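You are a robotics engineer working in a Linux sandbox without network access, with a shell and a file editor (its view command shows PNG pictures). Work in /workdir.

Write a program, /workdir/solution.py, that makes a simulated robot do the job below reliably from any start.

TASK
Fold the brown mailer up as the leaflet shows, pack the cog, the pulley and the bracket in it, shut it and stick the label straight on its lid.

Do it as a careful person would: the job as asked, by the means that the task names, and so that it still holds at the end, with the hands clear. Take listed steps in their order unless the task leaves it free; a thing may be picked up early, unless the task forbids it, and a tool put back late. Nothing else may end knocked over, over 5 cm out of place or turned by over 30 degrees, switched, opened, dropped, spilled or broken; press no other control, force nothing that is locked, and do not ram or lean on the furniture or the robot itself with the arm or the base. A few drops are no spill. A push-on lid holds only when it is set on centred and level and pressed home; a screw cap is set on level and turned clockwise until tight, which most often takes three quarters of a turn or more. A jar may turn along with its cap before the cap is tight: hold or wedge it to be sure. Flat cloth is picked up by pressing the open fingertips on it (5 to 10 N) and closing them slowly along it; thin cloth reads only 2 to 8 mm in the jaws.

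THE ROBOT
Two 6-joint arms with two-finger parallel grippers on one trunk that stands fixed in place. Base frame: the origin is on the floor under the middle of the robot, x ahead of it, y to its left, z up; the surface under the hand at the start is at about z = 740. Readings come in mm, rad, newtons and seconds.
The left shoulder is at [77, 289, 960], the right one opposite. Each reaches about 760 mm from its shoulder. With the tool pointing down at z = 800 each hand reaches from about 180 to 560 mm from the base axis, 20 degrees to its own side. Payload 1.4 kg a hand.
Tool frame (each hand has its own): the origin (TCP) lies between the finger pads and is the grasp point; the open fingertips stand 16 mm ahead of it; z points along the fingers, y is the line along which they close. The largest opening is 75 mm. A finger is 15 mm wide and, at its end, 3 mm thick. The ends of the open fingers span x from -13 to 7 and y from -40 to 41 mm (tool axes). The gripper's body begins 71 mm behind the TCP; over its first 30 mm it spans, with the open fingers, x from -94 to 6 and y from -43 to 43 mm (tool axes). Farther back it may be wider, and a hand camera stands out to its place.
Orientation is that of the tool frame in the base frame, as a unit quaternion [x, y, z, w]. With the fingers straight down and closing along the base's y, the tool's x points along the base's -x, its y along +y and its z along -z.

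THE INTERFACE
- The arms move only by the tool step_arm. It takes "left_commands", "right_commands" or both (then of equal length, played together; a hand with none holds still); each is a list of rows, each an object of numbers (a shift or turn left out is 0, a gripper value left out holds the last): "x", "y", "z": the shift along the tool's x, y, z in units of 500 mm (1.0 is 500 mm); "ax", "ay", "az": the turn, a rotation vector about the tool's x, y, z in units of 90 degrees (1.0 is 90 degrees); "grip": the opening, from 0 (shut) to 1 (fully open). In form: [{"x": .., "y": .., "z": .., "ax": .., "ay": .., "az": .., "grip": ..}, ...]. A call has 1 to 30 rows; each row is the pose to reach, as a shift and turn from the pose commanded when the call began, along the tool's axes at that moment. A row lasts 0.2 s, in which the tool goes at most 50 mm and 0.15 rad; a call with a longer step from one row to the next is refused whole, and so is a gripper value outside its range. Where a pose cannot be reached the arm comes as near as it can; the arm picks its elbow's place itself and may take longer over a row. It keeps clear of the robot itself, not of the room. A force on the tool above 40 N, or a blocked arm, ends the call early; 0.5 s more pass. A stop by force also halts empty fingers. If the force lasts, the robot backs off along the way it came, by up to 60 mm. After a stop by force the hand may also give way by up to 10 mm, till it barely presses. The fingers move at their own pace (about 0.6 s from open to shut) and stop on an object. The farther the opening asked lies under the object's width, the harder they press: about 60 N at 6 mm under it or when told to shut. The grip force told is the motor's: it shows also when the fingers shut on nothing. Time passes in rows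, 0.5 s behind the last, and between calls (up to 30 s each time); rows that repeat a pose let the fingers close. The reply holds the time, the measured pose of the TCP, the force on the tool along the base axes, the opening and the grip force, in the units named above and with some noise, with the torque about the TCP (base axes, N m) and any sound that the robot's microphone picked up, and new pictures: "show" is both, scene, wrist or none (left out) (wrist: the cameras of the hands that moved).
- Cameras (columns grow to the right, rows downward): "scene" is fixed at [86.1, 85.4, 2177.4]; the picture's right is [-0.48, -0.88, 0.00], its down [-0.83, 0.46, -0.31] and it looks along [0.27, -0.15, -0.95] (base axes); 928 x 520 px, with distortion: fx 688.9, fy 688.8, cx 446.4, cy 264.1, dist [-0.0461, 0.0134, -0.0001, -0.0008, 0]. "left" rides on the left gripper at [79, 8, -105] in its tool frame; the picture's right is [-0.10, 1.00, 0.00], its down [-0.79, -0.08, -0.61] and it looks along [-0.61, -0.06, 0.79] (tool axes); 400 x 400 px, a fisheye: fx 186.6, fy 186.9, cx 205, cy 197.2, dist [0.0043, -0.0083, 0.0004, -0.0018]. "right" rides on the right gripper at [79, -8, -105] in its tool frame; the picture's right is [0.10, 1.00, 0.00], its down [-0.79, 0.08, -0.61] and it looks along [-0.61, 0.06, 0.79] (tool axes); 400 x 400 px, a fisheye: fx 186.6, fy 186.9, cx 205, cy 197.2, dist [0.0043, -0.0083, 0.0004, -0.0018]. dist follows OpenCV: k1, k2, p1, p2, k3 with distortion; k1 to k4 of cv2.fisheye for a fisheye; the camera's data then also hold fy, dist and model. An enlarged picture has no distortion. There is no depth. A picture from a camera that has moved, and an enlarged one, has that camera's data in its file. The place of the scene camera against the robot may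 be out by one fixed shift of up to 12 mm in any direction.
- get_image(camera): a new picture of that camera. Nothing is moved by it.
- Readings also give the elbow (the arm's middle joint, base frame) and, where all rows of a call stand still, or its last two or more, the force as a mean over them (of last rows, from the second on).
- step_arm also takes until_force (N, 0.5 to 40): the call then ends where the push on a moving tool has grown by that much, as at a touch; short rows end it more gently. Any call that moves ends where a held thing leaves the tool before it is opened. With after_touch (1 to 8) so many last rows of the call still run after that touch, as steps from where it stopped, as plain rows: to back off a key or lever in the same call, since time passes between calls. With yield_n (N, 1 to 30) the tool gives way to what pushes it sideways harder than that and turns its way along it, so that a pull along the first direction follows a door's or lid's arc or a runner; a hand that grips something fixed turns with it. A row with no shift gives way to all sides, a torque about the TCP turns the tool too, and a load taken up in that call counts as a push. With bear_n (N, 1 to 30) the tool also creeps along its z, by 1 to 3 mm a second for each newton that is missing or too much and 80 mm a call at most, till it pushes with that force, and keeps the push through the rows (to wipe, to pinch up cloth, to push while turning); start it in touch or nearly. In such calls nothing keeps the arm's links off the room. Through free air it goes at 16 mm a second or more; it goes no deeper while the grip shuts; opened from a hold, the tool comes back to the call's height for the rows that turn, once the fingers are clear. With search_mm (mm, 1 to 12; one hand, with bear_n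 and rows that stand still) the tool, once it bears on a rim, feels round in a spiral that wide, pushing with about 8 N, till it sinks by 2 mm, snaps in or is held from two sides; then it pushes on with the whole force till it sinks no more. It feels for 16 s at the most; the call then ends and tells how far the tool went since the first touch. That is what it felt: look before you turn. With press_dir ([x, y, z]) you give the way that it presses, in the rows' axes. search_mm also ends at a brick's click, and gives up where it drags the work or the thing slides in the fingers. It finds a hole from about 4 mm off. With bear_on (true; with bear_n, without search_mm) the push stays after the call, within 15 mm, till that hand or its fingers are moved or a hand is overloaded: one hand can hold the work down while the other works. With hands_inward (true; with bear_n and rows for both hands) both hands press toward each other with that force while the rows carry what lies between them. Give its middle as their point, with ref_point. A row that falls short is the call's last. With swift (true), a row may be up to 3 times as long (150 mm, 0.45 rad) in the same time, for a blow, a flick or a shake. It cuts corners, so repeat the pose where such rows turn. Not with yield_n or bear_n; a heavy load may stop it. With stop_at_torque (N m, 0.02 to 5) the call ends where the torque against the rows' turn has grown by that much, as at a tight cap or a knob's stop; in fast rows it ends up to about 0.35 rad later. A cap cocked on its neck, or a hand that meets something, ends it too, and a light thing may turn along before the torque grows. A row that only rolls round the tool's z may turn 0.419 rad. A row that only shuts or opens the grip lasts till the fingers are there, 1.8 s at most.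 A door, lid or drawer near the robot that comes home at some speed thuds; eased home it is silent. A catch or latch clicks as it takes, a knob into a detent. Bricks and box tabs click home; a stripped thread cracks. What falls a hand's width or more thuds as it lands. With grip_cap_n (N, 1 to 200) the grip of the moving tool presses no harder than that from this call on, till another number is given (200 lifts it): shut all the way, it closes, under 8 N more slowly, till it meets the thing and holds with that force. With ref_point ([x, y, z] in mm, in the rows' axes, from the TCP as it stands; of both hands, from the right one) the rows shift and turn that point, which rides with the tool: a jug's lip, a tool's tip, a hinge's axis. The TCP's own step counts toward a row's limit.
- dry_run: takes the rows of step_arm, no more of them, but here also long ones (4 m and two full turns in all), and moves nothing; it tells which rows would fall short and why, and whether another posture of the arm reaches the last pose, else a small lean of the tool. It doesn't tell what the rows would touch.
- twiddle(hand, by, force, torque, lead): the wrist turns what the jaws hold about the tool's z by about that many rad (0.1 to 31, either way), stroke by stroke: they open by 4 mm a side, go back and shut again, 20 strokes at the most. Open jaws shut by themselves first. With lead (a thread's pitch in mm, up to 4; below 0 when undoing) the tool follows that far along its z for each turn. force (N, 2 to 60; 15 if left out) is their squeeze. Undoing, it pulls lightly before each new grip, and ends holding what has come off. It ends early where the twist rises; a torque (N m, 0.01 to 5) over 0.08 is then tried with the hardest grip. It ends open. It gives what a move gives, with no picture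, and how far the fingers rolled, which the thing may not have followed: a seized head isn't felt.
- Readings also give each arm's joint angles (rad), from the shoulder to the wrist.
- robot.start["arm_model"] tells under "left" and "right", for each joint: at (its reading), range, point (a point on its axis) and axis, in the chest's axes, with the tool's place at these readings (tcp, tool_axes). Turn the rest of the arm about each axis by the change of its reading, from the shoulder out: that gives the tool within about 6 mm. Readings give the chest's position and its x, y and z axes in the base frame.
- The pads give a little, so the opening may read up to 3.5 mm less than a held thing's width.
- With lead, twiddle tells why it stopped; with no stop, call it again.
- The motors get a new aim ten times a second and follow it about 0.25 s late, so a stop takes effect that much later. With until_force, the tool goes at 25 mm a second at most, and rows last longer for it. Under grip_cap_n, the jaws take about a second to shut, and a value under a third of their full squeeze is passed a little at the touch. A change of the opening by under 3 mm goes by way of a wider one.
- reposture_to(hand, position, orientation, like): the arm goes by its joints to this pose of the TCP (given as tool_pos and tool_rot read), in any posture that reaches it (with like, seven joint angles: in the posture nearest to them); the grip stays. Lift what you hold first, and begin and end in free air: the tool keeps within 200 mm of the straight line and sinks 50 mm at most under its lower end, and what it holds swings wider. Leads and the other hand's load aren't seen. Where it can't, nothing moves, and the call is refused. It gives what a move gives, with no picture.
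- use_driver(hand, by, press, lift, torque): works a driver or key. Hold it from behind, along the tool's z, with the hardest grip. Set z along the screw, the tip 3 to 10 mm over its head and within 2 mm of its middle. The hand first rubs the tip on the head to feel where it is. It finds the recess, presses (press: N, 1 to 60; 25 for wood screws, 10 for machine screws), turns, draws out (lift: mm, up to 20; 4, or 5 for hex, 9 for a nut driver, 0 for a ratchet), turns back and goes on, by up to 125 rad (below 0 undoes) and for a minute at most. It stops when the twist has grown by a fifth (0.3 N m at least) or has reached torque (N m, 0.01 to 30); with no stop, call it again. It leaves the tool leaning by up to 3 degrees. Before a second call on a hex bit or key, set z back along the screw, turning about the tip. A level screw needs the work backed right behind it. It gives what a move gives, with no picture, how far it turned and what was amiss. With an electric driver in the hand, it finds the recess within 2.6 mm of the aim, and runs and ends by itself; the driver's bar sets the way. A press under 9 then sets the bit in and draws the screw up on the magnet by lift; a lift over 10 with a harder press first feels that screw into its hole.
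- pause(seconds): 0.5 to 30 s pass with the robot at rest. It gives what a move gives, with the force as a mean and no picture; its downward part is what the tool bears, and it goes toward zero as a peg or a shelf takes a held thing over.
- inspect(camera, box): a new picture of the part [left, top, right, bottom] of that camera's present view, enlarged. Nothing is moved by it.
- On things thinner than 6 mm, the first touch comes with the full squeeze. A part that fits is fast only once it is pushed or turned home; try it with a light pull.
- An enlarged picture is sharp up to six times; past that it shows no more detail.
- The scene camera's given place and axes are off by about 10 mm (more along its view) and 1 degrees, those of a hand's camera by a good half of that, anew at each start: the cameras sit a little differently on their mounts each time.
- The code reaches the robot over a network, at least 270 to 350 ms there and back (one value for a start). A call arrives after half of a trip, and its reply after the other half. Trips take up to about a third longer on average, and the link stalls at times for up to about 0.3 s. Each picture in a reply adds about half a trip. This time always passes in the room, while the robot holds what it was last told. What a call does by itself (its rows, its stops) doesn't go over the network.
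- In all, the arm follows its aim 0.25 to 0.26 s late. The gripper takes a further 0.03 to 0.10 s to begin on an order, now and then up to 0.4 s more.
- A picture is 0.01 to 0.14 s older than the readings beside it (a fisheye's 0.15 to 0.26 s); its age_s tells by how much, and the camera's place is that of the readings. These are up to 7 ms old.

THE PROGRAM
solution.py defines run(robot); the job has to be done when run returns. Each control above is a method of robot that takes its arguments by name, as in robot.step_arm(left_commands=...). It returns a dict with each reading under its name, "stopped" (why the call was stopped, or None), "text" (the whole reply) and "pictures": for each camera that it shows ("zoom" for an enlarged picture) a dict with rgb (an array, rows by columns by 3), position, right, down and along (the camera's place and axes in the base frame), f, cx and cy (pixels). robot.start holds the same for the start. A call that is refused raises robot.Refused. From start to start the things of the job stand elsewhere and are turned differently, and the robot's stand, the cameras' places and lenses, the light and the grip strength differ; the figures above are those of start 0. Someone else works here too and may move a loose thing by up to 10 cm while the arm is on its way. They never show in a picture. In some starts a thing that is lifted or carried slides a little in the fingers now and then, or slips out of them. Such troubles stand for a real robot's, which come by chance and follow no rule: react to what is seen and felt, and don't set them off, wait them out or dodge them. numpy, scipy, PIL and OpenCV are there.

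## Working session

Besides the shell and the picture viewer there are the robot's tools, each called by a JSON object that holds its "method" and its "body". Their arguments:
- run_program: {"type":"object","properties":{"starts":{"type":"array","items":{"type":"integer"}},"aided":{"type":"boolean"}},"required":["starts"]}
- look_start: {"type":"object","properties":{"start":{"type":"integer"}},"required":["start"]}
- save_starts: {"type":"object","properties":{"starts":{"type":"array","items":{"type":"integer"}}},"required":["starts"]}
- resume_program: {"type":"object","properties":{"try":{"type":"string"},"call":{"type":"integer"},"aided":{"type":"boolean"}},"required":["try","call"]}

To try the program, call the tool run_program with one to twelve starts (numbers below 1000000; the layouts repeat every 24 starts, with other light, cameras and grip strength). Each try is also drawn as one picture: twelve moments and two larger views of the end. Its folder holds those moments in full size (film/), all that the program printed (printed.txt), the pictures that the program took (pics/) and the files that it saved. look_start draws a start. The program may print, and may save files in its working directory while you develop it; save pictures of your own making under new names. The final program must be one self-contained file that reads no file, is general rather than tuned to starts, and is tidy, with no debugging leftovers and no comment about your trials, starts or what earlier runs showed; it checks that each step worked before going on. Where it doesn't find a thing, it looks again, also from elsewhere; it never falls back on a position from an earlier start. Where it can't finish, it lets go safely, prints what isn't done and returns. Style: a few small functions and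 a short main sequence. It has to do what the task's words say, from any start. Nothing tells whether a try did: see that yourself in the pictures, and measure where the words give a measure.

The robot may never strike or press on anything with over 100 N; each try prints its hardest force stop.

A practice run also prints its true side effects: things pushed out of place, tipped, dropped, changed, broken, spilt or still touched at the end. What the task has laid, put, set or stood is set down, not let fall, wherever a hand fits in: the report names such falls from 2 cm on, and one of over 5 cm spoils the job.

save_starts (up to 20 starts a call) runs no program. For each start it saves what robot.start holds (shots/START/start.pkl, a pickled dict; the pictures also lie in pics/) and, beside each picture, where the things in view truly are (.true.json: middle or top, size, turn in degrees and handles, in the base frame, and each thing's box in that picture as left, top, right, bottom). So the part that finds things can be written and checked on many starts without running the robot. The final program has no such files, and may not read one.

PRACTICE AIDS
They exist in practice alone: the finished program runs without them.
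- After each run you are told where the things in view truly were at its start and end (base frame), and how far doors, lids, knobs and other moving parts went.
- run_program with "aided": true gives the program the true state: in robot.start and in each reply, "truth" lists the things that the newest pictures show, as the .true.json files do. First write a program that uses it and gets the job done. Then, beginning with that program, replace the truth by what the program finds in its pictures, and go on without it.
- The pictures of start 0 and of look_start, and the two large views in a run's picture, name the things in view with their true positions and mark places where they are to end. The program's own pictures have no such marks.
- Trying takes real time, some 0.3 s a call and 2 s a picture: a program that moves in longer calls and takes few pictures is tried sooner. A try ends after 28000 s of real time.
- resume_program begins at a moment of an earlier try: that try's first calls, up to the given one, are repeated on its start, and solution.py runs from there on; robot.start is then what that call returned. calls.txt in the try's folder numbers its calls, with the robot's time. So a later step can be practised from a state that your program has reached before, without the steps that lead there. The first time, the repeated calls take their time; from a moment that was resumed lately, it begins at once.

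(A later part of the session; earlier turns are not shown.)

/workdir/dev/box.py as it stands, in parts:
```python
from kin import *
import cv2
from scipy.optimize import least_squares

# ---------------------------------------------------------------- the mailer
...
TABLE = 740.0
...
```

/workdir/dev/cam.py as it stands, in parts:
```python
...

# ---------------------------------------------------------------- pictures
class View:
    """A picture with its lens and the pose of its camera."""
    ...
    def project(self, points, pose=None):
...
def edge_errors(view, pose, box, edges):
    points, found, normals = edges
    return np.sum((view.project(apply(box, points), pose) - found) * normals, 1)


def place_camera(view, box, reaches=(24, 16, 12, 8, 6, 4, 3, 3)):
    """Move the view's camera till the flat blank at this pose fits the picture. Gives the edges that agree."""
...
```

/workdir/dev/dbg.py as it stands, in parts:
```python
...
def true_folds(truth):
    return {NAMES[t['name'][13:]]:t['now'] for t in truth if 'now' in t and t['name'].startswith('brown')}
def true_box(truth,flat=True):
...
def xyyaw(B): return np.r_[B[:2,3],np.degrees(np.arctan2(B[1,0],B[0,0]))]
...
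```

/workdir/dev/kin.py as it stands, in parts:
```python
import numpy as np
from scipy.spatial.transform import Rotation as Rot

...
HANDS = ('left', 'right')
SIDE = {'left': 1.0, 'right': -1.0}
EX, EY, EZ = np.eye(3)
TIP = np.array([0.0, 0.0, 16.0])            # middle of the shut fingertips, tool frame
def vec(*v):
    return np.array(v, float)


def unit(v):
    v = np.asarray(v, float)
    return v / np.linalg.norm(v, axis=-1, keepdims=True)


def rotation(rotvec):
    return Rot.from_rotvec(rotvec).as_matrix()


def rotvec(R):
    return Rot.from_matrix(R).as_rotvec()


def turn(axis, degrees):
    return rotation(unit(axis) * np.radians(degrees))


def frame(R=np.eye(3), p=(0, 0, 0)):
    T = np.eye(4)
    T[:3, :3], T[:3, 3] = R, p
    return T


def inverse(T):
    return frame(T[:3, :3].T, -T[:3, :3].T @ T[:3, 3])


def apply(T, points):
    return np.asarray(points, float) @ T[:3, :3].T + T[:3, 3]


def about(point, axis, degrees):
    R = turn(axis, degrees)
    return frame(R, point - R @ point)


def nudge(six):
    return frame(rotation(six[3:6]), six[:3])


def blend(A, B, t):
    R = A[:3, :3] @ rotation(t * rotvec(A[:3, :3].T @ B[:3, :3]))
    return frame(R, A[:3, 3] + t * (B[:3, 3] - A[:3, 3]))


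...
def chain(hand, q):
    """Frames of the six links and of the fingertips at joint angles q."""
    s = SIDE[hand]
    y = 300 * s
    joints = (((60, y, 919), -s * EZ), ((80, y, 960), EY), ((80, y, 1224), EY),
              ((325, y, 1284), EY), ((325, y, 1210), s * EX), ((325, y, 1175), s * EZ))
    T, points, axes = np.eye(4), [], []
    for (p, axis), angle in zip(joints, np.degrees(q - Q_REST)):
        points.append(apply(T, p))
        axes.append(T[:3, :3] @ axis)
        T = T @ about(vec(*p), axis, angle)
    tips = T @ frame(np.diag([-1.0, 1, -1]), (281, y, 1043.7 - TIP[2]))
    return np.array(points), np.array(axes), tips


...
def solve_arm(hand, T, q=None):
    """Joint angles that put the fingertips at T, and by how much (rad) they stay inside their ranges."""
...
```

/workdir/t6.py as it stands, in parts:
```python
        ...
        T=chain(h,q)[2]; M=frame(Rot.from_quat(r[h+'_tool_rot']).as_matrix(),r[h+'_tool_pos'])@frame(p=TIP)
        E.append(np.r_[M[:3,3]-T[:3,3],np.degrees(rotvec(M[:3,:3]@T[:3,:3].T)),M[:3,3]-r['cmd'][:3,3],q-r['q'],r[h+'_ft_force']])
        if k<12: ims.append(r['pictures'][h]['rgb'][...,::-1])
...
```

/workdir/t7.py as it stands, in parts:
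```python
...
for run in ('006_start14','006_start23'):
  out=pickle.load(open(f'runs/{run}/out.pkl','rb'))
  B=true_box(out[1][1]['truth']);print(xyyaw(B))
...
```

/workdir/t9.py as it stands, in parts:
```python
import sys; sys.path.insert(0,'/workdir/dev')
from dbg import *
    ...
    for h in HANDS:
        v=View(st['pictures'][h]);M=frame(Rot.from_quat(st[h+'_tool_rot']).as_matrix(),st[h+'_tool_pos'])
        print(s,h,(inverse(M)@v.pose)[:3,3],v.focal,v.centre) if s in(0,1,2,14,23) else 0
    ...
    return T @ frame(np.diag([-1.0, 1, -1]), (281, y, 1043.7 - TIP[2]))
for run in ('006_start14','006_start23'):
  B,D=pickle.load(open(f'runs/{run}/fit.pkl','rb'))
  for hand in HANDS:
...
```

View /workdir/v/a.jpg

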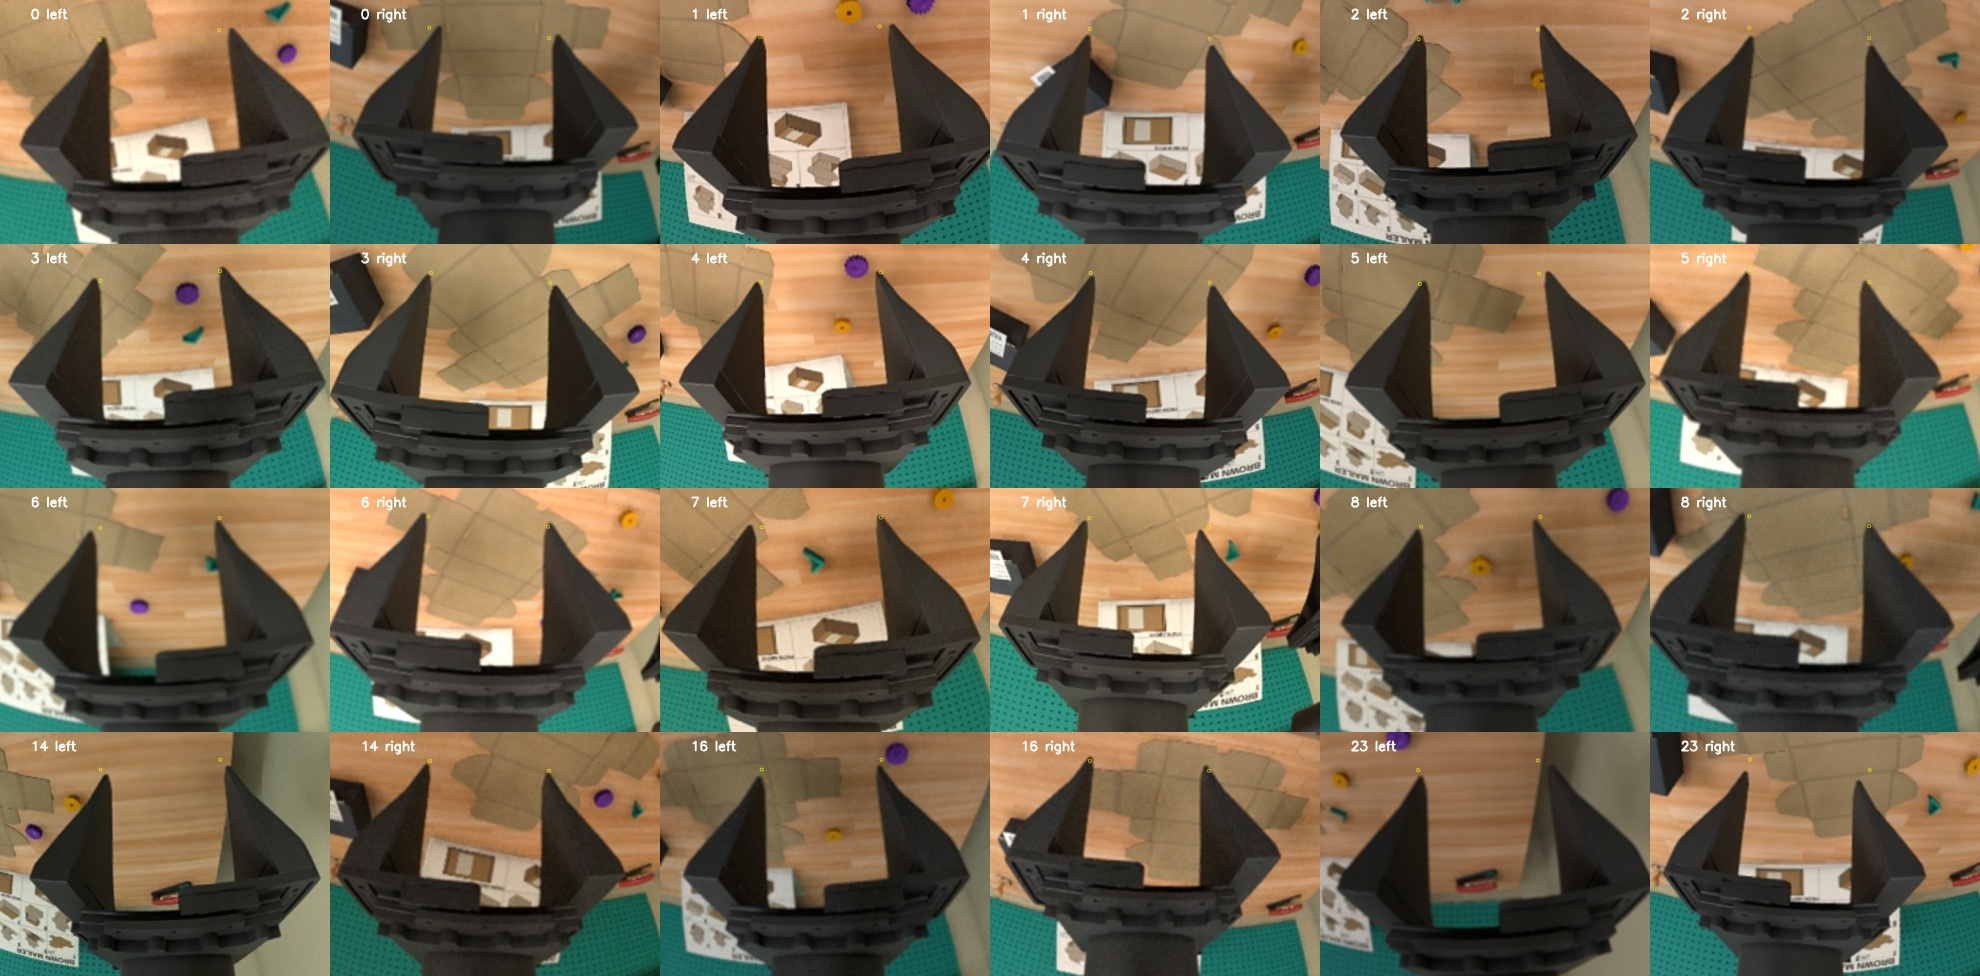

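```bash
cd /workdir/dev; python3 - <<'E'
s=open('kin.py').read()
s=s.replace("import numpy as np\n","import cv2\nimport numpy as np\n")
s=s.replace("    return Rot.from_rotvec(rotvec).as_matrix()","    return cv2.Rodrigues(np.asarray(rotvec, float))[0]")
s=s.replace("    return Rot.from_matrix(R).as_rotvec()","""    half = vec(R[2, 1] - R[1, 2], R[0, 2] - R[2, 0], R[1, 0] - R[0, 1]) / 2
    sin, cos = np.linalg.norm(half), (np.trace(R) - 1) / 2
    return half * np.arctan2(sin, cos) / max(sin, 1e-30) if cos > -0.99 else Rot.from_matrix(R).as_rotvec()""")
s=s.replace("return rotation(unit(axis) * np.radians(degrees))","return rotation(np.asarray(axis, float) * np.radians(degrees))")
open('kin.py','w').write(s)
E
cat > arm.py <<'E'
from cam import *

# ---------------------------------------------------------------- the arms
OPEN = 75.0
# Prior spread of an arm's errors: its base, joint zeros, sag under gravity, play, and the camera's mount.
ERROR_SPREAD = np.array([[4, 4, 4, .012, .015, .012], [.012, .012, .012, .04, .03, .03],
                         [0, .001, .001, .005, .005, 0], [0, 0, 0, .002, .002, 0], [6, 6, 8, .008, .008, .008]])


class Failed(Exception):
    """A step that could not be brought about."""


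def gravity_torques(hand, q):
    points, axes, tips = chain(hand, q)
    centres = np.array([points[0], (points[1] + points[2]) / 2, (points[2] + points[3]) / 2, points[4], points[5],
                        apply(tips, (-44, 0, -85))])
    weights = vec(0, 1.47, 0.98, 0.47, 0.4, 0.75) * 9.81e-3
    arms = np.array([weights[j:] @ (centres[j:] - points[j]) for j in range(6)])
    return arms[:, 0] * axes[:, 1] - arms[:, 1] * axes[:, 0]


def true_tips(hand, q, errors, load=None):
    """Where the fingertips really are when the motors read q."""
    load = gravity_torques(hand, q) if load is None else load
    foot = frame(p=(60, 300 * SIDE[hand], 900))
    bent = q + errors[1] + errors[2] * load + errors[3] * np.tanh(load / 0.1)
    return foot @ nudge(errors[0]) @ inverse(foot) @ chain(hand, bent)[2]


class Hand:
    """One arm: its calibration, its last command and its last readings. Poses are those of the fingertips."""

    def __init__(self, name, start):
        self.name, self.side = name, SIDE[name]
        self.errors = np.zeros_like(ERROR_SPREAD)
        self.read(start)
        self.mount = inverse(self.reading) @ View(start['pictures'][name]).pose
        self.grip = self.opening
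        self.anchor()

    def read(self, reply):
        def get(key):
            return reply[f'{self.name}_{key}']
        self.reading = frame(Rot.from_quat(get('tool_rot')).as_matrix(), get('tool_pos')) @ frame(p=TIP)
        self.q = solve_arm(self.name, self.reading, np.delete(get('joint angles'), 2))[0]
        self.opening = get('opening')
        self.force = np.array(reply.get(f'{self.name}_mean force', get('ft_force')))

    def anchor(self):
        self.command, self.command_q = self.reading, self.q

    @property
    def pose(self):
        return true_tips(self.name, self.q, self.errors)

    @property
    def goal(self):
        return true_tips(self.name, self.command_q, self.errors)

    @property
    def camera(self):
        return self.pose @ self.mount @ nudge(self.errors[4])

    def motor_pose(self, T, q=None):
        """The pose to command so that the fingertips really get to T, its joint angles and their margin."""
        command = T
        for _ in range(3):
            if q is not None:
                command = chain(self.name, q)[2] @ inverse(true_tips(self.name, q, self.errors)) @ T
            q, margin = solve_arm(self.name, command, q)
        return command, q, margin

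    def margin(self, *poses):
        return min(self.motor_pose(T)[2] for T in poses)

    def plan(self, path, speed):
        """Commands, one a row, along a path of poses and jaw openings at this speed (mm a second)."""
        steps, pose, grip, q = [], self.goal, self.grip, self.command_q
        for point in path:
            to, to_grip = point if isinstance(point, tuple) else (pose, point) if np.isscalar(point) else (point, grip)
            angle = np.linalg.norm(rotvec(pose[:3, :3].T @ to[:3, :3]))
            length = max(np.linalg.norm(to[:3, 3] - pose[:3, 3]), 80 * angle, abs(to_grip - grip))
            n = int(max(length / (0.2 * speed), angle / 0.13, abs(to_grip - grip) / 25)) + 1
            for t in np.arange(1, n + 1) / n:
                command, q, margin = self.motor_pose(blend(pose, to, t), q)
                if margin < -0.02:
                    raise Failed(f'the {self.name} arm cannot reach {np.round(command[:3, 3])} {q.round(2)}')
                steps.append((command, q, grip + t * (to_grip - grip)))
            pose, grip = to, to_grip
        return steps

    def rows(self, steps):
        origin = inverse(self.command @ frame(p=-TIP))
        rows = []
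        for command, _, grip in steps:
            T = origin @ command @ frame(p=-TIP)
            values = [*T[:3, 3] / 500, *rotvec(T[:3, :3]) / (np.pi / 2)]
            rows.append(dict(zip(('x', 'y', 'z', 'ax', 'ay', 'az'), map(float, values))))
            if grip != self.grip:
                rows[-1]['grip'] = float(np.clip(grip / OPEN, 0, 1))
                self.grip = grip
        self.command, self.command_q = steps[-1][:2]
        return rows


class Rig:
    """The robot with both hands and the scene camera, in the frame of the table."""

    def __init__(self, robot):
        self.robot = robot
        self.left, self.right = self.hands = [Hand(name, robot.start) for name in HANDS]
        self.scene = View(robot.start['pictures']['scene'])

    def take(self, reply):
        for hand in self.hands:
            hand.read(reply)
        return reply

    def move(self, hand, *path, **options):
        return self.move_both({hand: path}, **options)

    def move_both(self, paths, speed=150, **options):
        """Follow one path for each hand, all ending together. Tells whether they were followed to the end."""
        plans = {hand: hand.plan(path, speed) for hand, path in paths.items()}
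        n = max(map(len, plans.values()))
        plans = {hand: [plan[((i + 1) * len(plan) - 1) // n] for i in range(n)] for hand, plan in plans.items()}
        for first in range(0, n, 30):
            rows = {f'{hand.name}_commands': hand.rows(plan[first:first + 30]) for hand, plan in plans.items()}
            if self.take(self.robot.step_arm(**rows, **options))['stopped']:
                for hand in plans:
                    hand.anchor()
                return False
        return True

    def jump(self, hand, T):
        """Go through free air by the joints."""
        command, q, _ = hand.motor_pose(T)
        tcp = command @ frame(p=-TIP)
        self.take(self.robot.reposture_to(hand=hand.name, position=tcp[:3, 3].tolist(),
                                          orientation=Rot.from_matrix(tcp[:3, :3]).as_quat().tolist(),
                                          like=np.insert(q, 2, 0).tolist()))
        hand.command, hand.command_q = command, q

    def wait(self, seconds=0.5):
        self.take(self.robot.pause(seconds=seconds))

    def hand_view(self, hand):
        return View(self.robot.get_image(camera=hand.name)['pictures'][hand.name], hand.camera)

    def scene_view(self, points=None):
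        """A picture from the scene camera, enlarged to these points if any are given."""
        if points is None:
            return View(self.robot.get_image(camera='scene')['pictures']['scene'], self.scene.pose)
        pixels, size = self.scene.project(points), vec(*self.scene.rgb.shape[1::-1])
        low, high = np.clip(pixels.min(0), 0, size - 20), np.clip(pixels.max(0), 20, size)
        picture = self.robot.inspect(camera='scene', box=[int(v) for v in (*low, *high)])['pictures']['zoom']
        return View(picture, self.scene.pose)


def fit_arm(hand, sights, tips, box):
    """Residuals of one arm's calibration, as a function of its scaled errors and the blank's pose."""
E
python3 - <<'E'
s=open('/workdir/dev/arm.py').read()
s=s[:s.index("\n\ndef fit_arm")]
open('/workdir/dev/arm.py','w').write(s)
E
cat > calib.py <<'E'
from arm import *

# ---------------------------------------------------------------- calibration
FINGER_ENDS = np.array([(5.5, -38.7, -0.4), (5.5, 38.7, -0.4)])


def table_pose(x, y, yaw):
    return frame(turn(EZ, yaw), (x, y, TABLE))


def yaw_of(T):
    return np.degrees(np.arctan2(T[1, 0], T[0, 0]))


def finger_ends(view):
    """Pixels of the ends of the two open fingers, in a view posed in the frame of the fingertips."""
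    grey = cv2.GaussianBlur(view.rgb[..., 0], (0, 0), 0.7)
    found = []
    for end in FINGER_ENDS:
        at, root = view.project([end, end + vec(0, np.sign(end[1]) * 6, -45)])
        size = np.linalg.norm(at - root)
        rows, columns = np.indices(grey.shape)
        pixels = np.stack([columns, rows], -1)
        near = np.linalg.norm(pixels - at, axis=-1) < size
        dark, light = np.percentile(grey[near], (3, 60))
        _, parts, stats, _ = cv2.connectedComponentsWithStats(np.uint8(near & (grey < (dark + light) / 2)))
        finger = pixels[parts == 1 + stats[1:, cv2.CC_STAT_AREA].argmax()]
        way = (at - root) / size
        reach = finger @ way
        last = finger[reach > reach.max() - size / 12].mean(0)
        found.append(last + way * (reach.max() + 0.4 - last @ way))
    return np.array(found)


def see_fingers(rig, hand):
    """An enlarged view of the open fingertips, its pose against the hand's camera, and their pixels in it."""
    whole = rig.robot.get_image(camera=hand.name)['pictures'][hand.name]
    u, v = View(whole, hand.mount).project(FINGER_ENDS).mean(0)
    zoom = View(rig.robot.inspect(camera=hand.name, box=[int(x) for x in (u - 72, v - 72, u + 72, v + 72)])['pictures']['zoom'])
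    swing = frame(View(whole).pose[:3, :3].T @ zoom.pose[:3, :3])
    zoom.pose = hand.mount @ swing
    return zoom, swing, finger_ends(zoom)


def fit_arms(hands, sights, fingers, box):
    """Fit both arms' errors and the blank's pose to the camera poses seen against the blank, and to the fingertips."""
    size = ERROR_SPREAD.size
    loads = {hand: [gravity_torques(hand.name, q) for q, _ in sights[hand]] for hand in hands}
    known = {}

    def tips_for(hand, errors):
        key = (hand.name, errors[:4].tobytes())
        if key not in known:
            known[key] = [true_tips(hand.name, q, errors, load) for (q, _), load in zip(sights[hand], loads[hand])]
        return known[key]

    def unpack(x):
        errors = [x[3 + i * size:3 + (i + 1) * size].reshape(ERROR_SPREAD.shape) * ERROR_SPREAD for i in range(len(hands))]
        return box @ frame(turn(EZ, x[2]), (x[0], x[1], 0)), errors

    def residuals(x):
        blank, all_errors = unpack(x)
        out = [x[3:]]
        for hand, errors in zip(hands, all_errors):
            mount = hand.mount @ nudge(errors[4])
            for tips, (_, camera) in zip(tips_for(hand, errors), sights[hand]):
                gap = inverse(tips) @ blank @ camera @ inverse(mount)
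                out += [gap[:3, 3] / 0.7, rotvec(gap[:3, :3]) / 0.003]
            view, swing, pixels = fingers[hand]
            out.append((view.project(FINGER_ENDS, mount @ swing) - pixels).ravel() / view.focal[0] / 0.002)
        return np.concatenate(out)

    fit = least_squares(residuals, np.zeros(3 + len(hands) * size), loss='soft_l1', f_scale=2, max_nfev=15)
    blank, all_errors = unpack(fit.x)
    for hand, errors in zip(hands, all_errors):
        hand.errors = errors
    return blank, fit.fun[len(hands) * size:]
E
cd ..; cat > t10.py <<'E'
import sys; sys.path.insert(0,'/workdir/dev')
from dbg import *
from calib import *
import time
for run in ('006_start14','006_start23'):
  B,D=pickle.load(open(f'runs/{run}/fit.pkl','rb'))
  out=pickle.load(open(f'runs/{run}/out.pkl','rb'))
  hands=[Hand(h,out[1][1]) for h in HANDS];S={h:[] for h in hands};Fg={}
  for hand in hands:
    px=[]
    for h,r,P0,P,e in D:
        if h!=hand.name: continue
        hand.read(r)
        if len(e[0])>95: S[hand].append((hand.q,inverse(B)@P))
        if hand.opening>70: v=View(r['pictures'][h],hand.mount);px.append(finger_ends(v))
    print(np.median(px,0).ravel(),np.median(np.abs(px-np.median(px,0)),0).ravel())
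    Fg[hand]=(v,np.eye(4),np.median(px,0))
  t0=time.time();B2,r=fit_arms(hands,S,Fg,B);print(time.time()-t0,xyyaw(B),xyyaw(B2),r.std(),r[-4:],r[6*len(S[hands[0]]):][:4])
  for h in hands: print(h.errors[4,:3])
  sc=View(out[0][1]['pictures']['scene']);P0=sc.pose;e=place_camera(sc,B2);print(len(e[0]),edge_errors(sc,sc.pose,B2,e).std(),sc.pose[:3,3]-P0[:3,3])
  pickle.dump(([h.errors for h in hands],B2@inverse(B),sc.pose),open(f'dev/cal{run[-2:]}.pkl','wb'))
E
python3 t10.py
```

```text
[163.09 184.97 259.48 177.76] [0.22 0.19 0.11 0.15]
[154.89 176.45 250.93 184.1 ] [0.   0.   0.14 0.07]
1.796785831451416 [ 342.49   29.22 -108.5 ] [ 348.53   30.88 -108.45] 0.9304968001216797 [-0.23 -0.75  3.23 -1.58] [-4.28 -0.89  0.95 -1.63]
[-4.77 -4.14 -2.59]
[ 2.02 -2.14 -3.43]
217 0.324781191575663 [ 2.21 -0.71  1.  ]
[158.76 186.56 262.68 177.38] [0.31 0.43 0.06 0.32]
[154.24 182.41 243.51 189.8 ] [0.13 0.16 0.12 0.09]
2.3644232749938965 [ 360.68 -120.51  -79.24] [ 367.34 -123.5   -79.78] 1.0579166567585665 [-2.82 -1.92  4.27 -1.07] [-2.17 -3.36  0.56 -1.61]
[-5.81 -3.39  7.3 ]
[  6.69  -5.54 -13.5 ]
245 0.2069462072588306 [-19.74  -4.53 -13.48]
```

```bash
cd /workdir; cat >> dev/dbg.py <<'E'

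class Spy:
    """wraps the robot: counts calls, logs"""
    def __init__(s,robot,n0=0):
        s._r=robot; s.start=robot.start; s.Refused=robot.Refused; s.n=n0; s.last=robot.start; s.truth=robot.start.get('truth',[])
        s.f=open('log.txt','a'); s.full=open('full.txt','a')
    def __getattr__(s,name):
        def call(**kw):
            r=getattr(s._r,name)(**kw); s.n+=1; s.last=r
            if 'truth' in r: s.truth=r['truth']
            s.full.write(f'#{s.n} {name} '+str({k:(len(v) if 'commands' in k else v) for k,v in kw.items()})+'\n'+r['text']+'\n'+s.state()+'\n'); s.full.flush()
            if r.get('stopped'): s.log('STOPPED',r['stopped'])
            for l in r['text'].split('\n'):
                if 'sound' in l or 'heard' in l: s.log(l)
            return r
        return call
    def state(s):
        m=[t for t in s.truth if t['name']=='brown mailer']
        ab=lambda k:''.join(w[0] for w in k.split()).upper() if ' ' in k else k
        return (f"box{[int(x) for x in m[0]['centre']]} {m[0]['yaw']:.0f} t{m[0]['tilt']:.0f} " if m else '')+' '.join(f'{ab(k)}={v:.0f}' for k,v in sorted(true_folds(s.truth).items()) if abs(v)>.5)
    def log(s,*a):
        print(f'#{s.n}',*a,file=s.f,flush=True)
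E
cat > solution.py <<'E'
import sys; sys.path.insert(0,'/workdir/dev')
from dbg import *
from calib import *
def run(robot):
    S=Spy(robot); rig=Rig(S); L,R=rig.hands
    (L.errors,R.errors),G,rig.scene.pose=pickle.load(open('/workdir/dev/cal14.pkl','rb'))
    B=G@true_box(S.truth)
    def P(p,z=-EZ,x=-EY): return B@frame(aim(z,x),p)
    def rep(tag,h): S.log(tag,'goal',(inverse(B)@h.goal)[:3,3],'is',(inverse(B)@h.pose)[:3,3],'F',h.force@B[:3,:3],S.state())
    rig.jump(R,P((220,0,200)))
    rig.jump(L,P((-60,10,100)))
    rig.move(L,0,P((-60,10,12)));rep('L',L)
    for z in (6,4,2,0,-3,-6,-10,-15):
        rig.move(L,P((-60,10,z)));rep('L',L)
    for i in range(3): rig.wait(2);rep('wait',L)
    rig.move(L,P((-60,10,12)));rep('L',L)
    for i in range(2): rig.wait(.5);rep('wait',L)
    rig.move(L,P((-60,10,-8)),speed=40);rep('L',L)
    # lift right flap with lower finger as ramp
    def spat(p,tilt):
        a=np.radians(tilt)
        T=P(p,(-np.sin(a),0,-np.cos(a)),-EY)
        s=np.sign(T[2,1])
        return T@frame(p=(0,s*40,0))
    rig.move(R,spat((250,20,60),45),spat((242,20,5),45));rep('R',R)
    rig.scene_view(apply(B,[(100,-80,0),(300,80,0),(100,80,0),(300,-80,0)]))
    rig.move(R,spat((242,20,-1),45));rep('R',R)
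    rig.hand_view(R)
    for x,z in ((236,-1),(232,-1),(228,0),(226,3),(224,8),(220,15),(210,20),(200,25),(180,30)):
        rig.move(R,spat((x,20,z),45),speed=40);rig.hand_view(R);rep('R',R)
    rep('L',L)
    del rig.robot; pickle.dump((rig,B,G),open('state.pkl','wb'))
E
```

```text
(no output)
```

{"method": "run_program", "body": {"starts": [14], "aided": true}}

```text
start 14: the program ran to its end; ended at 48 s after 40 calls; force stops 0; side effects: post box is still touched; picture: runs/007_start14/film.png
truly, at the start (base frame, mm): brown mailer middle [342.0, 29.0, 741.0], turned -108.0 degrees; cog middle [511.0, 156.0, 748.0], turned -55.0 degrees; brown mailer inside top [346.0, 28.0, 743.0], turned -108.0 degrees; pulley middle [432.0, 298.0, 748.0], turned 138.0 degrees; bracket middle [541.0, 264.0, 748.0], turned -125.0 degrees; label middle [510.0, -414.0, 815.0], turned -96.0 degrees; brown mailer right outer wall middle [302.0, -92.0, 741.0], turned to -0.0 degrees (shut 90.0, open 0.0); brown mailer right wall top middle [290.0, -127.0, 741.0], turned to -0.0 degrees (shut 90.0, open 0.0); brown mailer right inner wall middle [279.0, -162.0, 741.0], turned to -0.0 degrees (shut 90.0, open 0.0); brown mailer right back ear middle [387.0, -104.0, 741.0], turned to 0.0 degrees (shut 90.0, open 0.0); brown mailer right front ear middle [227.0, -51.0, 741.0], turned to -0.0 degrees (shut 90.0, open 0.0); brown mailer back wall middle [424.0, 2.0, 741.0], turned to -0.0 degrees (shut 90.0, open 0.0); brown mailer right lid wing middle [469.0, -126.0, 741.0], turned to 0.0 degrees (shut 90.0, open 0.0); brown mailer front wall middle [262.0, 56.0, 741.0], turned to 0.0 degrees (shut 90.0, open 0.0); brown mailer lid middle [503.0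, -24.0, 741.0], turned to -0.0 degrees (shut 90.0, open 0.0); brown mailer left back ear middle [458.0, 110.0, 741.0], turned to 0.0 degrees (shut 90.0, open 0.0)
truly, at the end (base frame, mm): brown mailer middle [343.0, 30.0, 741.0], turned -108.0 degrees; cog middle [511.0, 156.0, 748.0], turned -55.0 degrees; brown mailer inside top [347.0, 29.0, 743.0], turned -108.0 degrees; pulley middle [432.0, 298.0, 748.0], turned 138.0 degrees; bracket middle [541.0, 264.0, 748.0], turned -125.0 degrees; label middle [510.0, -414.0, 815.0], turned -96.0 degrees; brown mailer right wall top middle [290.0, -126.0, 742.0], turned to -0.0 degrees (shut 90.0, open 0.0); brown mailer left outer wall middle [383.0, 151.0, 741.0], turned to 0.0 degrees (shut 90.0, open 0.0); brown mailer right inner wall middle [279.0, -161.0, 742.0], turned to -0.0 degrees (shut 90.0, open 0.0); brown mailer right outer wall middle [302.0, -91.0, 742.0], turned to 0.0 degrees (shut 90.0, open 0.0); brown mailer left back ear middle [458.0, 110.0, 742.0], turned to 0.0 degrees (shut 90.0, open 0.0); brown mailer back wall middle [424.0, 3.0, 741.0], turned to 0.0 degrees (shut 90.0, open 0.0); brown mailer right back ear middle [387.0, -103.0, 742.0], turned to 0.0 degrees (shut 90.0, open 0.0); brown mailer left wall top middle [395.0, 186.0, 742.0], turned to -0.0 degrees (shut 90.0, open 0.0); brown mailer left front ear middle [299.0, 164.0, 742.0], turned to 0.0 degrees (shut 90.0, open 0.0); brown mailer front wall middle [262.0, 57.0, 742.0], turned to 0.0 degrees (shut 90.0, open 0.0)
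truly, parts that move: brown mailer right outer wall turns from 90 (shut) to 0 (open) degrees: -0 at the start, -0 to -0 on the way, 0 at the end; brown mailer right wall top turns from 90 (shut) to 0 (open) degrees: -0 at the start, -0 to -0 on the way, -0 at the end; brown mailer right inner wall turns from 90 (shut) to 0 (open) degrees: -0 at the start, -0 to -0 on the way, -0 at the end; brown mailer right back ear turns from 90 (shut) to 0 (open) degrees: 0 at the start, 0 to 0 on the way, 0 at the end; brown mailer right front ear turns from 90 (shut) to 0 (open) degrees: -0 at the start, -0 to -0 on the way, -0 at the end; brown mailer back wall turns from 90 (shut) to 0 (open) degrees: -0 at the start, -0 to -0 on the way, 0 at the end; brown mailer right lid wing turns from 90 (shut) to 0 (open) degrees: 0 at the start, 0 to 0 on the way, 0 at the end; brown mailer front wall turns from 90 (shut) to 0 (open) degrees: 0 at the start, 0 to 0 on the way, 0 at the end
```

```bash
cd /workdir; cat $(ls -d runs/* | tail -1)/log.txt
```

```text
#3 L goal [-60.  10.  12.] is [-57.64  13.01  14.68] F [ 1.11  3.   -0.5 ] box[342, 29, 741] -108 t0 
#4 L goal [-60.01   9.99   5.99] is [-58.15  11.15   8.92] F [-0.25 -0.51 -0.1 ] box[342, 29, 741] -108 t0 
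#5 L goal [-60.  10.   4.] is [-59.22  11.47   6.85] F [0.82 0.7  0.5 ] box[342, 29, 741] -108 t0 
#6 L goal [-60.  10.   2.] is [-58.96  11.36   5.25] F [ 0.16  0.47 -0.1 ] box[342, 29, 741] -108 t0 
#7 L goal [-60.  10.  -0.] is [-59.1   11.12   2.95] F [ 1.26 -0.32  0.6 ] box[342, 29, 741] -108 t0 
#8 L goal [-60.    10.    -3.01] is [-58.22  11.35   1.66] F [0.22 2.18 2.6 ] box[342, 29, 741] -108 t0 
#9 L goal [-60.    10.    -6.01] is [-58.52  11.35   1.36] F [0.7  0.76 4.1 ] box[342, 29, 741] -108 t0 
#10 L goal [-60.    10.   -10.01] is [-58.36  11.51   1.06] F [-0.54  0.35  5.6 ] box[342, 29, 741] -108 t0 
#11 L goal [-60.01   9.99 -15.01] is [-58.22  11.32   0.84] F [-0.79 -0.47  8.4 ] box[342, 29, 741] -108 t0 
#12 wait goal [-60.01   9.99 -15.01] is [-58.36  11.51   0.96] F [-0.2  -1.09  7.45] box[342, 29, 741] -108 t0 
#13 wait goal [-60.01   9.99 -15.01] is [-58.36  11.48   0.94] F [-0.15 -0.89  7.43] box[342, 29, 741] -108 t0 
#14 wait goal [-60.01   9.99 -15.01] is [-58.36  11.48   0.94] F [-0.19 -1.14  7.32] box[342, 29, 741] -108 t0 
#15 L goal [-60.  10.  12.] is [-60.54   5.45   6.77] F [ 0.47  2.37 -1.4 ] box[342, 29, 741] -108 t0 
#16 wait goal [-60.  10.  12.] is [-60.38   5.61   6.47] F [ 0.11  1.12 -0.49] box[342, 29, 741] -108 t0 
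#17 wait goal [-60.  10.  12.] is [-60.38   5.61   6.47] F [ 0.12  0.81 -0.71] box[342, 29, 741] -108 t0 
#18 L goal [-60.01   9.99  -8.01] is [-59.26  12.28   0.99] F [-0.19 -3.23  4.7 ] box[342, 29, 741] -108 t0 
#19 R goal [213.71  20.    33.28] is [213.78  22.21  35.32] F [0.57 0.51 0.6 ] box[342, 29, 741] -108 t0 
#21 R goal [213.71  20.    27.28] is [214.68  20.74  29.15] F [-0.7   0.82  1.3 ] box[342, 29, 741] -108 t0 
#24 R goal [207.71  20.    27.28] is [208.5   20.57  29.79] F [ 0.06 -0.19  1.1 ] box[342, 29, 741] -108 t0 
#26 R goal [203.71  20.    27.28] is [205.36  20.13  29.89] F [0.89 1.45 2.  ] box[342, 29, 741] -108 t0 
#28 R goal [199.71  20.    28.28] is [204.61  20.3   29.75] F [4.21 0.35 4.6 ] box[343, 29, 741] -108 t0 
#30 R goal [197.72  20.    31.28] is [203.47  20.34  29.4 ] F [2.81 0.73 2.3 ] box[343, 30, 741] -108 t0 
#32 R goal [195.72  20.    36.28] is [199.62  18.17  32.31] F [ 0.47  2.06 -1.3 ] box[343, 30, 741] -108 t0 
#34 R goal [191.72  20.    43.28] is [194.17  20.32  39.71] F [0.06 0.76 0.7 ] box[343, 30, 741] -108 t0 
#36 R goal [181.71  20.    48.28] is [182.73  19.33  46.96] F [-0.51  0.89 -1.2 ] box[343, 30, 741] -108 t0 
#38 R goal [171.71  20.    53.28] is [172.81  17.25  50.78] F [-0.16  0.16  0.1 ] box[343, 30, 741] -108 t0 
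#40 R goal [151.71  20.    58.28] is [153.2   17.65  56.93] F [ 0.6  0.1 -1.3] box[343, 30, 741] -108 t0 
#40 L goal [-60.01   9.99  -8.01] is [-59.02  12.16   1.19] F [ 0.09 -0.28  3.7 ] box[343, 30, 741] -108 t0 
```

```bash
cd /workdir; cat > solution.py <<'E'
import sys; sys.path.insert(0,'/workdir/dev')
from dbg import *
from calib import *
def run(robot):
    S=Spy(robot); rig=Rig(S); L,R=rig.hands
    (L.errors,R.errors),G,rig.scene.pose=pickle.load(open('/workdir/dev/cal14.pkl','rb'))
    B=G@true_box(S.truth)
    def P(p,z=-EZ,x=-EY): return B@frame(aim(z,x),p)
    def rep(tag,h,o=(0,0,0)): S.log(tag,'goal',apply(inverse(B)@h.goal,o).round(1),'is',apply(inverse(B)@h.pose,o).round(1),'F',(h.force@B[:3,:3]).round(1),S.state())
    rig.jump(R,P((220,0,200)))
    rig.jump(L,P((-60,10,100)))
    rng=np.random.default_rng(1);D=[]
    for i in range(90):
        paths={};q0={}
        sc=(2,6,25)[i%3]
        for h,c in ((L,(-90,10,110)),(R,(150,0,110))):
            q0[h]=(h.command_q,h.q)
            paths[h]=[(h.goal if sc<20 else P(c))@nudge(np.r_[rng.normal(0,sc,3),rng.normal(0,sc/200,3)])]
        sp=(30,150)[i//3%2]
        rig.move_both(paths,speed=sp)
        for h in (L,R): D.append((h.name,sp,*q0[h],h.command_q,h.q))
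    pickle.dump(D,open('fric.pkl','wb'))
    rig.jump(R,P((220,0,100)))
    rig.jump(L,P((-60,10,100)))
    rig.move(L,0,P((-60,10,12)));rig.move(L,P((-60,10,-25)),speed=40);rep('L',L)
    o=(0,-37.5,0)
    def spat(p,tilt):
        a=np.radians(tilt)
        T=P(p,(-np.sin(a),0,-np.cos(a)),-EY)
        return T@frame(p=(0,37.5,0))
    rig.move(R,spat((250,20,60),15),spat((242,20,5),15));rep('R',R,o)
    rig.move(R,spat((242,20,-2),15));rep('R',R,o)
    rig.scene_view(apply(B,[(0,-80,0),(300,80,0),(0,80,0),(300,-80,0)]))
    for x,z in ((236,-2),(232,-1),(228,0),(226,3),(225,6),(224,10),(223,15),(221,25),(218,40),(200,70),(180,70),(160,70)):
        rig.move(R,spat((x,20,z),15),speed=40);rep('R',R,o)
    rig.hand_view(R)
    del rig.robot; pickle.dump((rig,B,G),open('state.pkl','wb'))
E
cat > last.sh <<'E'
#!/bin/bash
cat $(ls -d /workdir/runs/* | tail -1)/log.txt
E
chmod +x last.sh
```

```text
(no output)
```

{"method": "run_program", "body": {"starts": [14], "aided": true}}

```text
start 14: the program crashed; ended at 96 s after 61 calls; force stops 0; side effects: none; picture: runs/008_start14/film.png
truly, at the start (base frame, mm): brown mailer middle [342.0, 29.0, 741.0], turned -108.0 degrees; cog middle [511.0, 156.0, 748.0], turned -55.0 degrees; brown mailer inside top [346.0, 28.0, 743.0], turned -108.0 degrees; pulley middle [432.0, 298.0, 748.0], turned 138.0 degrees; bracket middle [541.0, 264.0, 748.0], turned -125.0 degrees; label middle [510.0, -414.0, 815.0], turned -96.0 degrees; brown mailer right outer wall middle [302.0, -92.0, 741.0], turned to -0.0 degrees (shut 90.0, open 0.0); brown mailer right wall top middle [290.0, -127.0, 741.0], turned to -0.0 degrees (shut 90.0, open 0.0); brown mailer right inner wall middle [279.0, -162.0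, 741.0], turned to -0.0 degrees (shut 90.0, open 0.0); brown mailer right back ear middle [387.0, -104.0, 741.0], turned to 0.0 degrees (shut 90.0, open 0.0); brown mailer right front ear middle [227.0, -51.0, 741.0], turned to -0.0 degrees (shut 90.0, open 0.0); brown mailer back wall middle [424.0, 2.0, 741.0], turned to -0.0 degrees (shut 90.0, open 0.0); brown mailer right lid wing middle [469.0, -126.0, 741.0], turned to 0.0 degrees (shut 90.0, open 0.0); brown mailer front wall middle [262.0, 56.0, 741.0], turned to 0.0 degrees (shut 90.0, open 0.0); brown mailer lid middle [503.0, -24.0, 741.0], turned to -0.0 degrees (shut 90.0, open 0.0); brown mailer left back ear middle [458.0, 110.0, 741.0], turned to 0.0 degrees (shut 90.0, open 0.0)
truly, at the end (base frame, mm): brown mailer middle [342.0, 29.0, 741.0], turned -108.0 degrees; cog middle [511.0, 156.0, 748.0], turned -55.0 degrees; brown mailer inside top [346.0, 28.0, 743.0], turned -108.0 degrees; pulley middle [432.0, 298.0, 748.0], turned 138.0 degrees; bracket middle [541.0, 264.0, 748.0], turned -125.0 degrees; label middle [510.0, -414.0, 815.0], turned -96.0 degrees; brown mailer left outer wall middle [383.0, 150.0, 741.0], turned to -0.0 degrees (shut 90.0, open 0.0); brown mailer back wall middle [424.0, 2.0, 741.0], turned to -0.0 degrees (shut 90.0, open 0.0); brown mailer left back ear middle [458.0, 110.0, 741.0], turned to 0.0 degrees (shut 90.0, open 0.0); brown mailer right wall top middle [290.0, -127.0, 741.0], turned to -0.0 degrees (shut 90.0, open 0.0); brown mailer right outer wall middle [302.0, -92.0, 741.0], turned to -0.0 degrees (shut 90.0, open 0.0); brown mailer left wall top middle [395.0, 186.0, 741.0], turned to -0.0 degrees (shut 90.0, open 0.0); brown mailer right back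 ear middle [387.0, -104.0, 741.0], turned to 0.0 degrees (shut 90.0, open 0.0); brown mailer front wall middle [262.0, 56.0, 741.0], turned to 0.0 degrees (shut 90.0, open 0.0); brown mailer left front ear middle [298.0, 163.0, 741.0], turned to -0.0 degrees (shut 90.0, open 0.0); brown mailer right inner wall middle [279.0, -162.0, 741.0], turned to -0.0 degrees (shut 90.0, open 0.0)
truly, parts that move: brown mailer right outer wall turns from 90 (shut) to 0 (open) degrees: -0 at the start, -0 to -0 on the way, -0 at the end; brown mailer right wall top turns from 90 (shut) to 0 (open) degrees: -0 at the start, -0 to -0 on the way, -0 at the end; brown mailer right inner wall turns from 90 (shut) to 0 (open) degrees: -0 at the start, -0 to -0 on the way, -0 at the end; brown mailer right back ear turns from 90 (shut) to 0 (open) degrees: 0 at the start, 0 to 0 on the way, 0 at the end; brown mailer right front ear turns from 90 (shut) to 0 (open) degrees: -0 at the start, -0 to -0 on the way, -0 at the end; brown mailer back wall turns from 90 (shut) to 0 (open) degrees: -0 at the start, -0 to -0 on the way, -0 at the end; brown mailer right lid wing turns from 90 (shut) to 0 (open) degrees: 0 at the start, 0 to 0 on the way, 0 at the end; brown mailer front wall turns from 90 (shut) to 0 (open) degrees: 0 at the start, 0 to 0 on the way, 0 at the end
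Traceback (most recent call last):
  File "solution.py", line 20, in run
    rig.move_both(paths,speed=sp)
    ~~~~~~~~~~~~~^^^^^^^^^^^^^^^^
  File "/workdir/dev/arm.py", line 125, in move_both
    plans = {hand: hand.plan(path, speed) for hand, path in paths.items()}
                   ~~~~~~~~~^^^^^^^^^^^^^
  File "/workdir/dev/arm.py", line 88, in plan
    raise Failed(f'the {self.name} arm cannot reach {np.round(command[:3, 3])} {q.round(2)}')
arm.Failed: the left arm cannot reach [451. 143. 882.] [ 0.29  1.41 -0.06  2.02  1.34 -0.06]
```

```bash
cd /workdir; ./last.sh; cat > t11.py <<'E'
import pickle,numpy as np,cv2
D=pickle.load(open('runs/008_start14/fric.pkl','rb'))
im=np.full((640,1920,3),255,np.uint8)
for k,(h,sp,c0,q0,c1,q1) in enumerate(D):
    for j in range(6):
        o=np.array([160+320*j,160+320*(h=='right')])
        if k<2:
            for g in range(-3,4): cv2.line(im,o+(-150,g*50),o+(150,g*50),(200,200,200) if g else (0,0,0))
            cv2.line(im,o+(0,-150),o+(0,150),(0,0,0))
        d=(c1-q0)[j];e=(c1-q1)[j]
        cv2.circle(im,np.int32(o+(np.arcsinh(d/.01)*35,-e*5000)),2,(0,0,255) if sp>50 else (255,0,0),-1 if k>90 else 1)
cv2.imwrite('v/a.png',im)
E
python3 t11.py
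```

```text
Traceback (most recent call last):
  File "/workdir/t11.py", line 2, in <module>
    D=pickle.load(open('runs/008_start14/fric.pkl','rb'))
                  ~~~~^^^^^^^^^^^^^^^^^^^^^^^^^^^^^^^^^^
FileNotFoundError: [Errno 2] No such file or directory: 'runs/008_start14/fric.pkl'
```

View /workdir/v/a.png

```text
The path /workdir/v/a.png does not exist. Please provide a valid path.
```

```bash
cd /workdir; python3 - <<'E'
s=open('solution.py').read()
s=s.replace("        rig.move_both(paths,speed=sp)\n","        try: rig.move_both(paths,speed=sp)\n        except Failed: continue\n").replace("sc/200","sc/300")
open('solution.py','w').write(s)
E
sed -i 's/008_/009_/' t11.py
```

```text
(no output)
```

{"method": "run_program", "body": {"starts": [14], "aided": true}}

```text
start 14: the program ran to its end; ended at 167 s after 111 calls; force stops 0; side effects: post box is still touched; picture: runs/009_start14/film.png
truly, at the start (base frame, mm): brown mailer middle [342.0, 29.0, 741.0], turned -108.0 degrees; cog middle [511.0, 156.0, 748.0], turned -55.0 degrees; brown mailer inside top [346.0, 28.0, 743.0], turned -108.0 degrees; pulley middle [432.0, 298.0, 748.0], turned 138.0 degrees; bracket middle [541.0, 264.0, 748.0], turned -125.0 degrees; label middle [510.0, -414.0, 815.0], turned -96.0 degrees; brown mailer right outer wall middle [302.0, -92.0, 741.0], turned to -0.0 degrees (shut 90.0, open 0.0); brown mailer right wall top middle [290.0, -127.0, 741.0], turned to -0.0 degrees (shut 90.0, open 0.0); brown mailer right inner wall middle [279.0, -162.0, 741.0], turned to -0.0 degrees (shut 90.0, open 0.0); brown mailer right back ear middle [387.0, -104.0, 741.0], turned to 0.0 degrees (shut 90.0, open 0.0); brown mailer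 right front ear middle [227.0, -51.0, 741.0], turned to -0.0 degrees (shut 90.0, open 0.0); brown mailer back wall middle [424.0, 2.0, 741.0], turned to -0.0 degrees (shut 90.0, open 0.0); brown mailer right lid wing middle [469.0, -126.0, 741.0], turned to 0.0 degrees (shut 90.0, open 0.0); brown mailer front wall middle [262.0, 56.0, 741.0], turned to 0.0 degrees (shut 90.0, open 0.0); brown mailer lid middle [503.0, -24.0, 741.0], turned to -0.0 degrees (shut 90.0, open 0.0); brown mailer left back ear middle [458.0, 110.0, 741.0], turned to 0.0 degrees (shut 90.0, open 0.0)
truly, at the end (base frame, mm): brown mailer middle [342.0, 29.0, 741.0], turned -108.0 degrees; cog middle [511.0, 156.0, 748.0], turned -55.0 degrees; brown mailer inside top [346.0, 28.0, 743.0], turned -108.0 degrees; pulley middle [432.0, 298.0, 748.0], turned 138.0 degrees; bracket middle [541.0, 264.0, 748.0], turned -125.0 degrees; label middle [510.0, -414.0, 815.0], turned -96.0 degrees; brown mailer left outer wall middle [383.0, 150.0, 741.0], turned to 0.0 degrees (shut 90.0, open 0.0); brown mailer left back ear middle [458.0, 110.0, 741.0], turned to 0.0 degrees (shut 90.0, open 0.0); brown mailer back wall middle [424.0, 2.0, 741.0], turned to 0.0 degrees (shut 90.0, open 0.0); brown mailer right outer wall middle [302.0, -92.0, 742.0], turned to 0.1 degrees (shut 90.0, open 0.0); brown mailer right wall top middle [290.0, -127.0, 742.0], turned to -0.0 degrees (shut 90.0, open 0.0); brown mailer left wall top middle [395.0, 186.0, 742.0], turned to -0.0 degrees (shut 90.0, open 0.0); brown mailer left front ear middle [298.0, 163.0, 742.0], turned to 0.0 degrees (shut 90.0, open 0.0); brown mailer right back ear middle [387.0, -104.0, 742.0], turned to 0.0 degrees (shut 90.0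, open 0.0); brown mailer front wall middle [262.0, 56.0, 742.0], turned to 0.0 degrees (shut 90.0, open 0.0); brown mailer right inner wall middle [279.0, -162.0, 742.0], turned to -0.0 degrees (shut 90.0, open 0.0)
truly, parts that move: brown mailer right outer wall turns from 90 (shut) to 0 (open) degrees: -0 at the start, -0 to 0.1 on the way, 0.1 at the end; brown mailer right wall top turns from 90 (shut) to 0 (open) degrees: -0 at the start, -0 to -0 on the way, -0 at the end; brown mailer right inner wall turns from 90 (shut) to 0 (open) degrees: -0 at the start, -0 to -0 on the way, -0 at the end; brown mailer right back ear turns from 90 (shut) to 0 (open) degrees: 0 at the start, 0 to 0 on the way, 0 at the end; brown mailer right front ear turns from 90 (shut) to 0 (open) degrees: -0 at the start, -0 to -0 on the way, -0 at the end; brown mailer back wall turns from 90 (shut) to 0 (open) degrees: -0 at the start, -0 to -0 on the way, 0 at the end; brown mailer right lid wing turns from 90 (shut) to 0 (open) degrees: 0 at the start, 0 to 0 on the way, 0 at the end; brown mailer front wall turns from 90 (shut) to 0 (open) degrees: 0 at the start, 0 to 0 on the way, 0 at the end
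```

```bash
cd /workdir; ./last.sh; python3 t11.py
```

```text
#95 L goal [-60.  10. -25.] is [-59.1  12.1   0.3] F [-0.1 -0.9 11.6] box[342, 29, 741] -108 t0 
#96 R goal [242.  20.   5.] is [242.5  20.9   7.7] F [-0.1  0.4  0.2] box[342, 29, 741] -108 t0 
#97 R goal [242.  20.  -2.] is [242.8  20.2  -0.2] F [-0.6  0.1  0.1] box[342, 29, 741] -108 t0 
#99 R goal [236.  20.  -2.] is [239.6  19.6  -0.5] F [ 3.3 -1.2  4.2] box[342, 29, 741] -108 t0 
#100 R goal [232.  20.  -1.] is [235.6  19.9   0.2] F [ 0.4 -0.5  0.1] box[342, 29, 741] -108 t0 
#101 R goal [228.  20.  -0.] is [233.1  19.7  -0.1] F [ 1.6 -0.6  0.5] box[342, 29, 741] -108 t0 
#102 R goal [226.  20.   3.] is [233.1  17.8   0.8] F [ 1.5  0.1 -1.6] box[342, 29, 741] -108 t0 
#103 R goal [225.  20.   6.] is [231.6  17.2   3.6] F [ 0.8 -0.2 -0.5] box[342, 29, 741] -108 t0 
#104 R goal [224.  20.  10.] is [227.7  20.7   7.4] F [ 0.9 -1.9 -0.3] box[342, 29, 741] -108 t0 
#105 R goal [223.  20.  15.] is [225.   20.9  12.5] F [ 0.1  0.3 -0.4] box[342, 29, 741] -108 t0 
#106 R goal [221.  20.  25.] is [223.2  21.4  21.9] F [ 0.7 -0.8 -0.9] box[342, 29, 741] -108 t0 
#107 R goal [218.  20.  40.] is [220.9  20.4  36.6] F [ 1.2 -0.2 -0.3] box[342, 29, 741] -108 t0 
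#108 R goal [200.  20.  70.] is [200.9  20.8  67.2] F [ 0.1 -0.6 -0.9] box[342, 29, 741] -108 t0 
#109 R goal [180.  20.  70.] is [180.2  21.1  69.9] F [ 0.8 -0.5  0.5] box[342, 29, 741] -108 t0 
#110 R goal [160.  20.  70.] is [160.1  20.   70.1] F [ 0.2 -0.5 -0.1] box[342, 29, 741] -108 t0 
```

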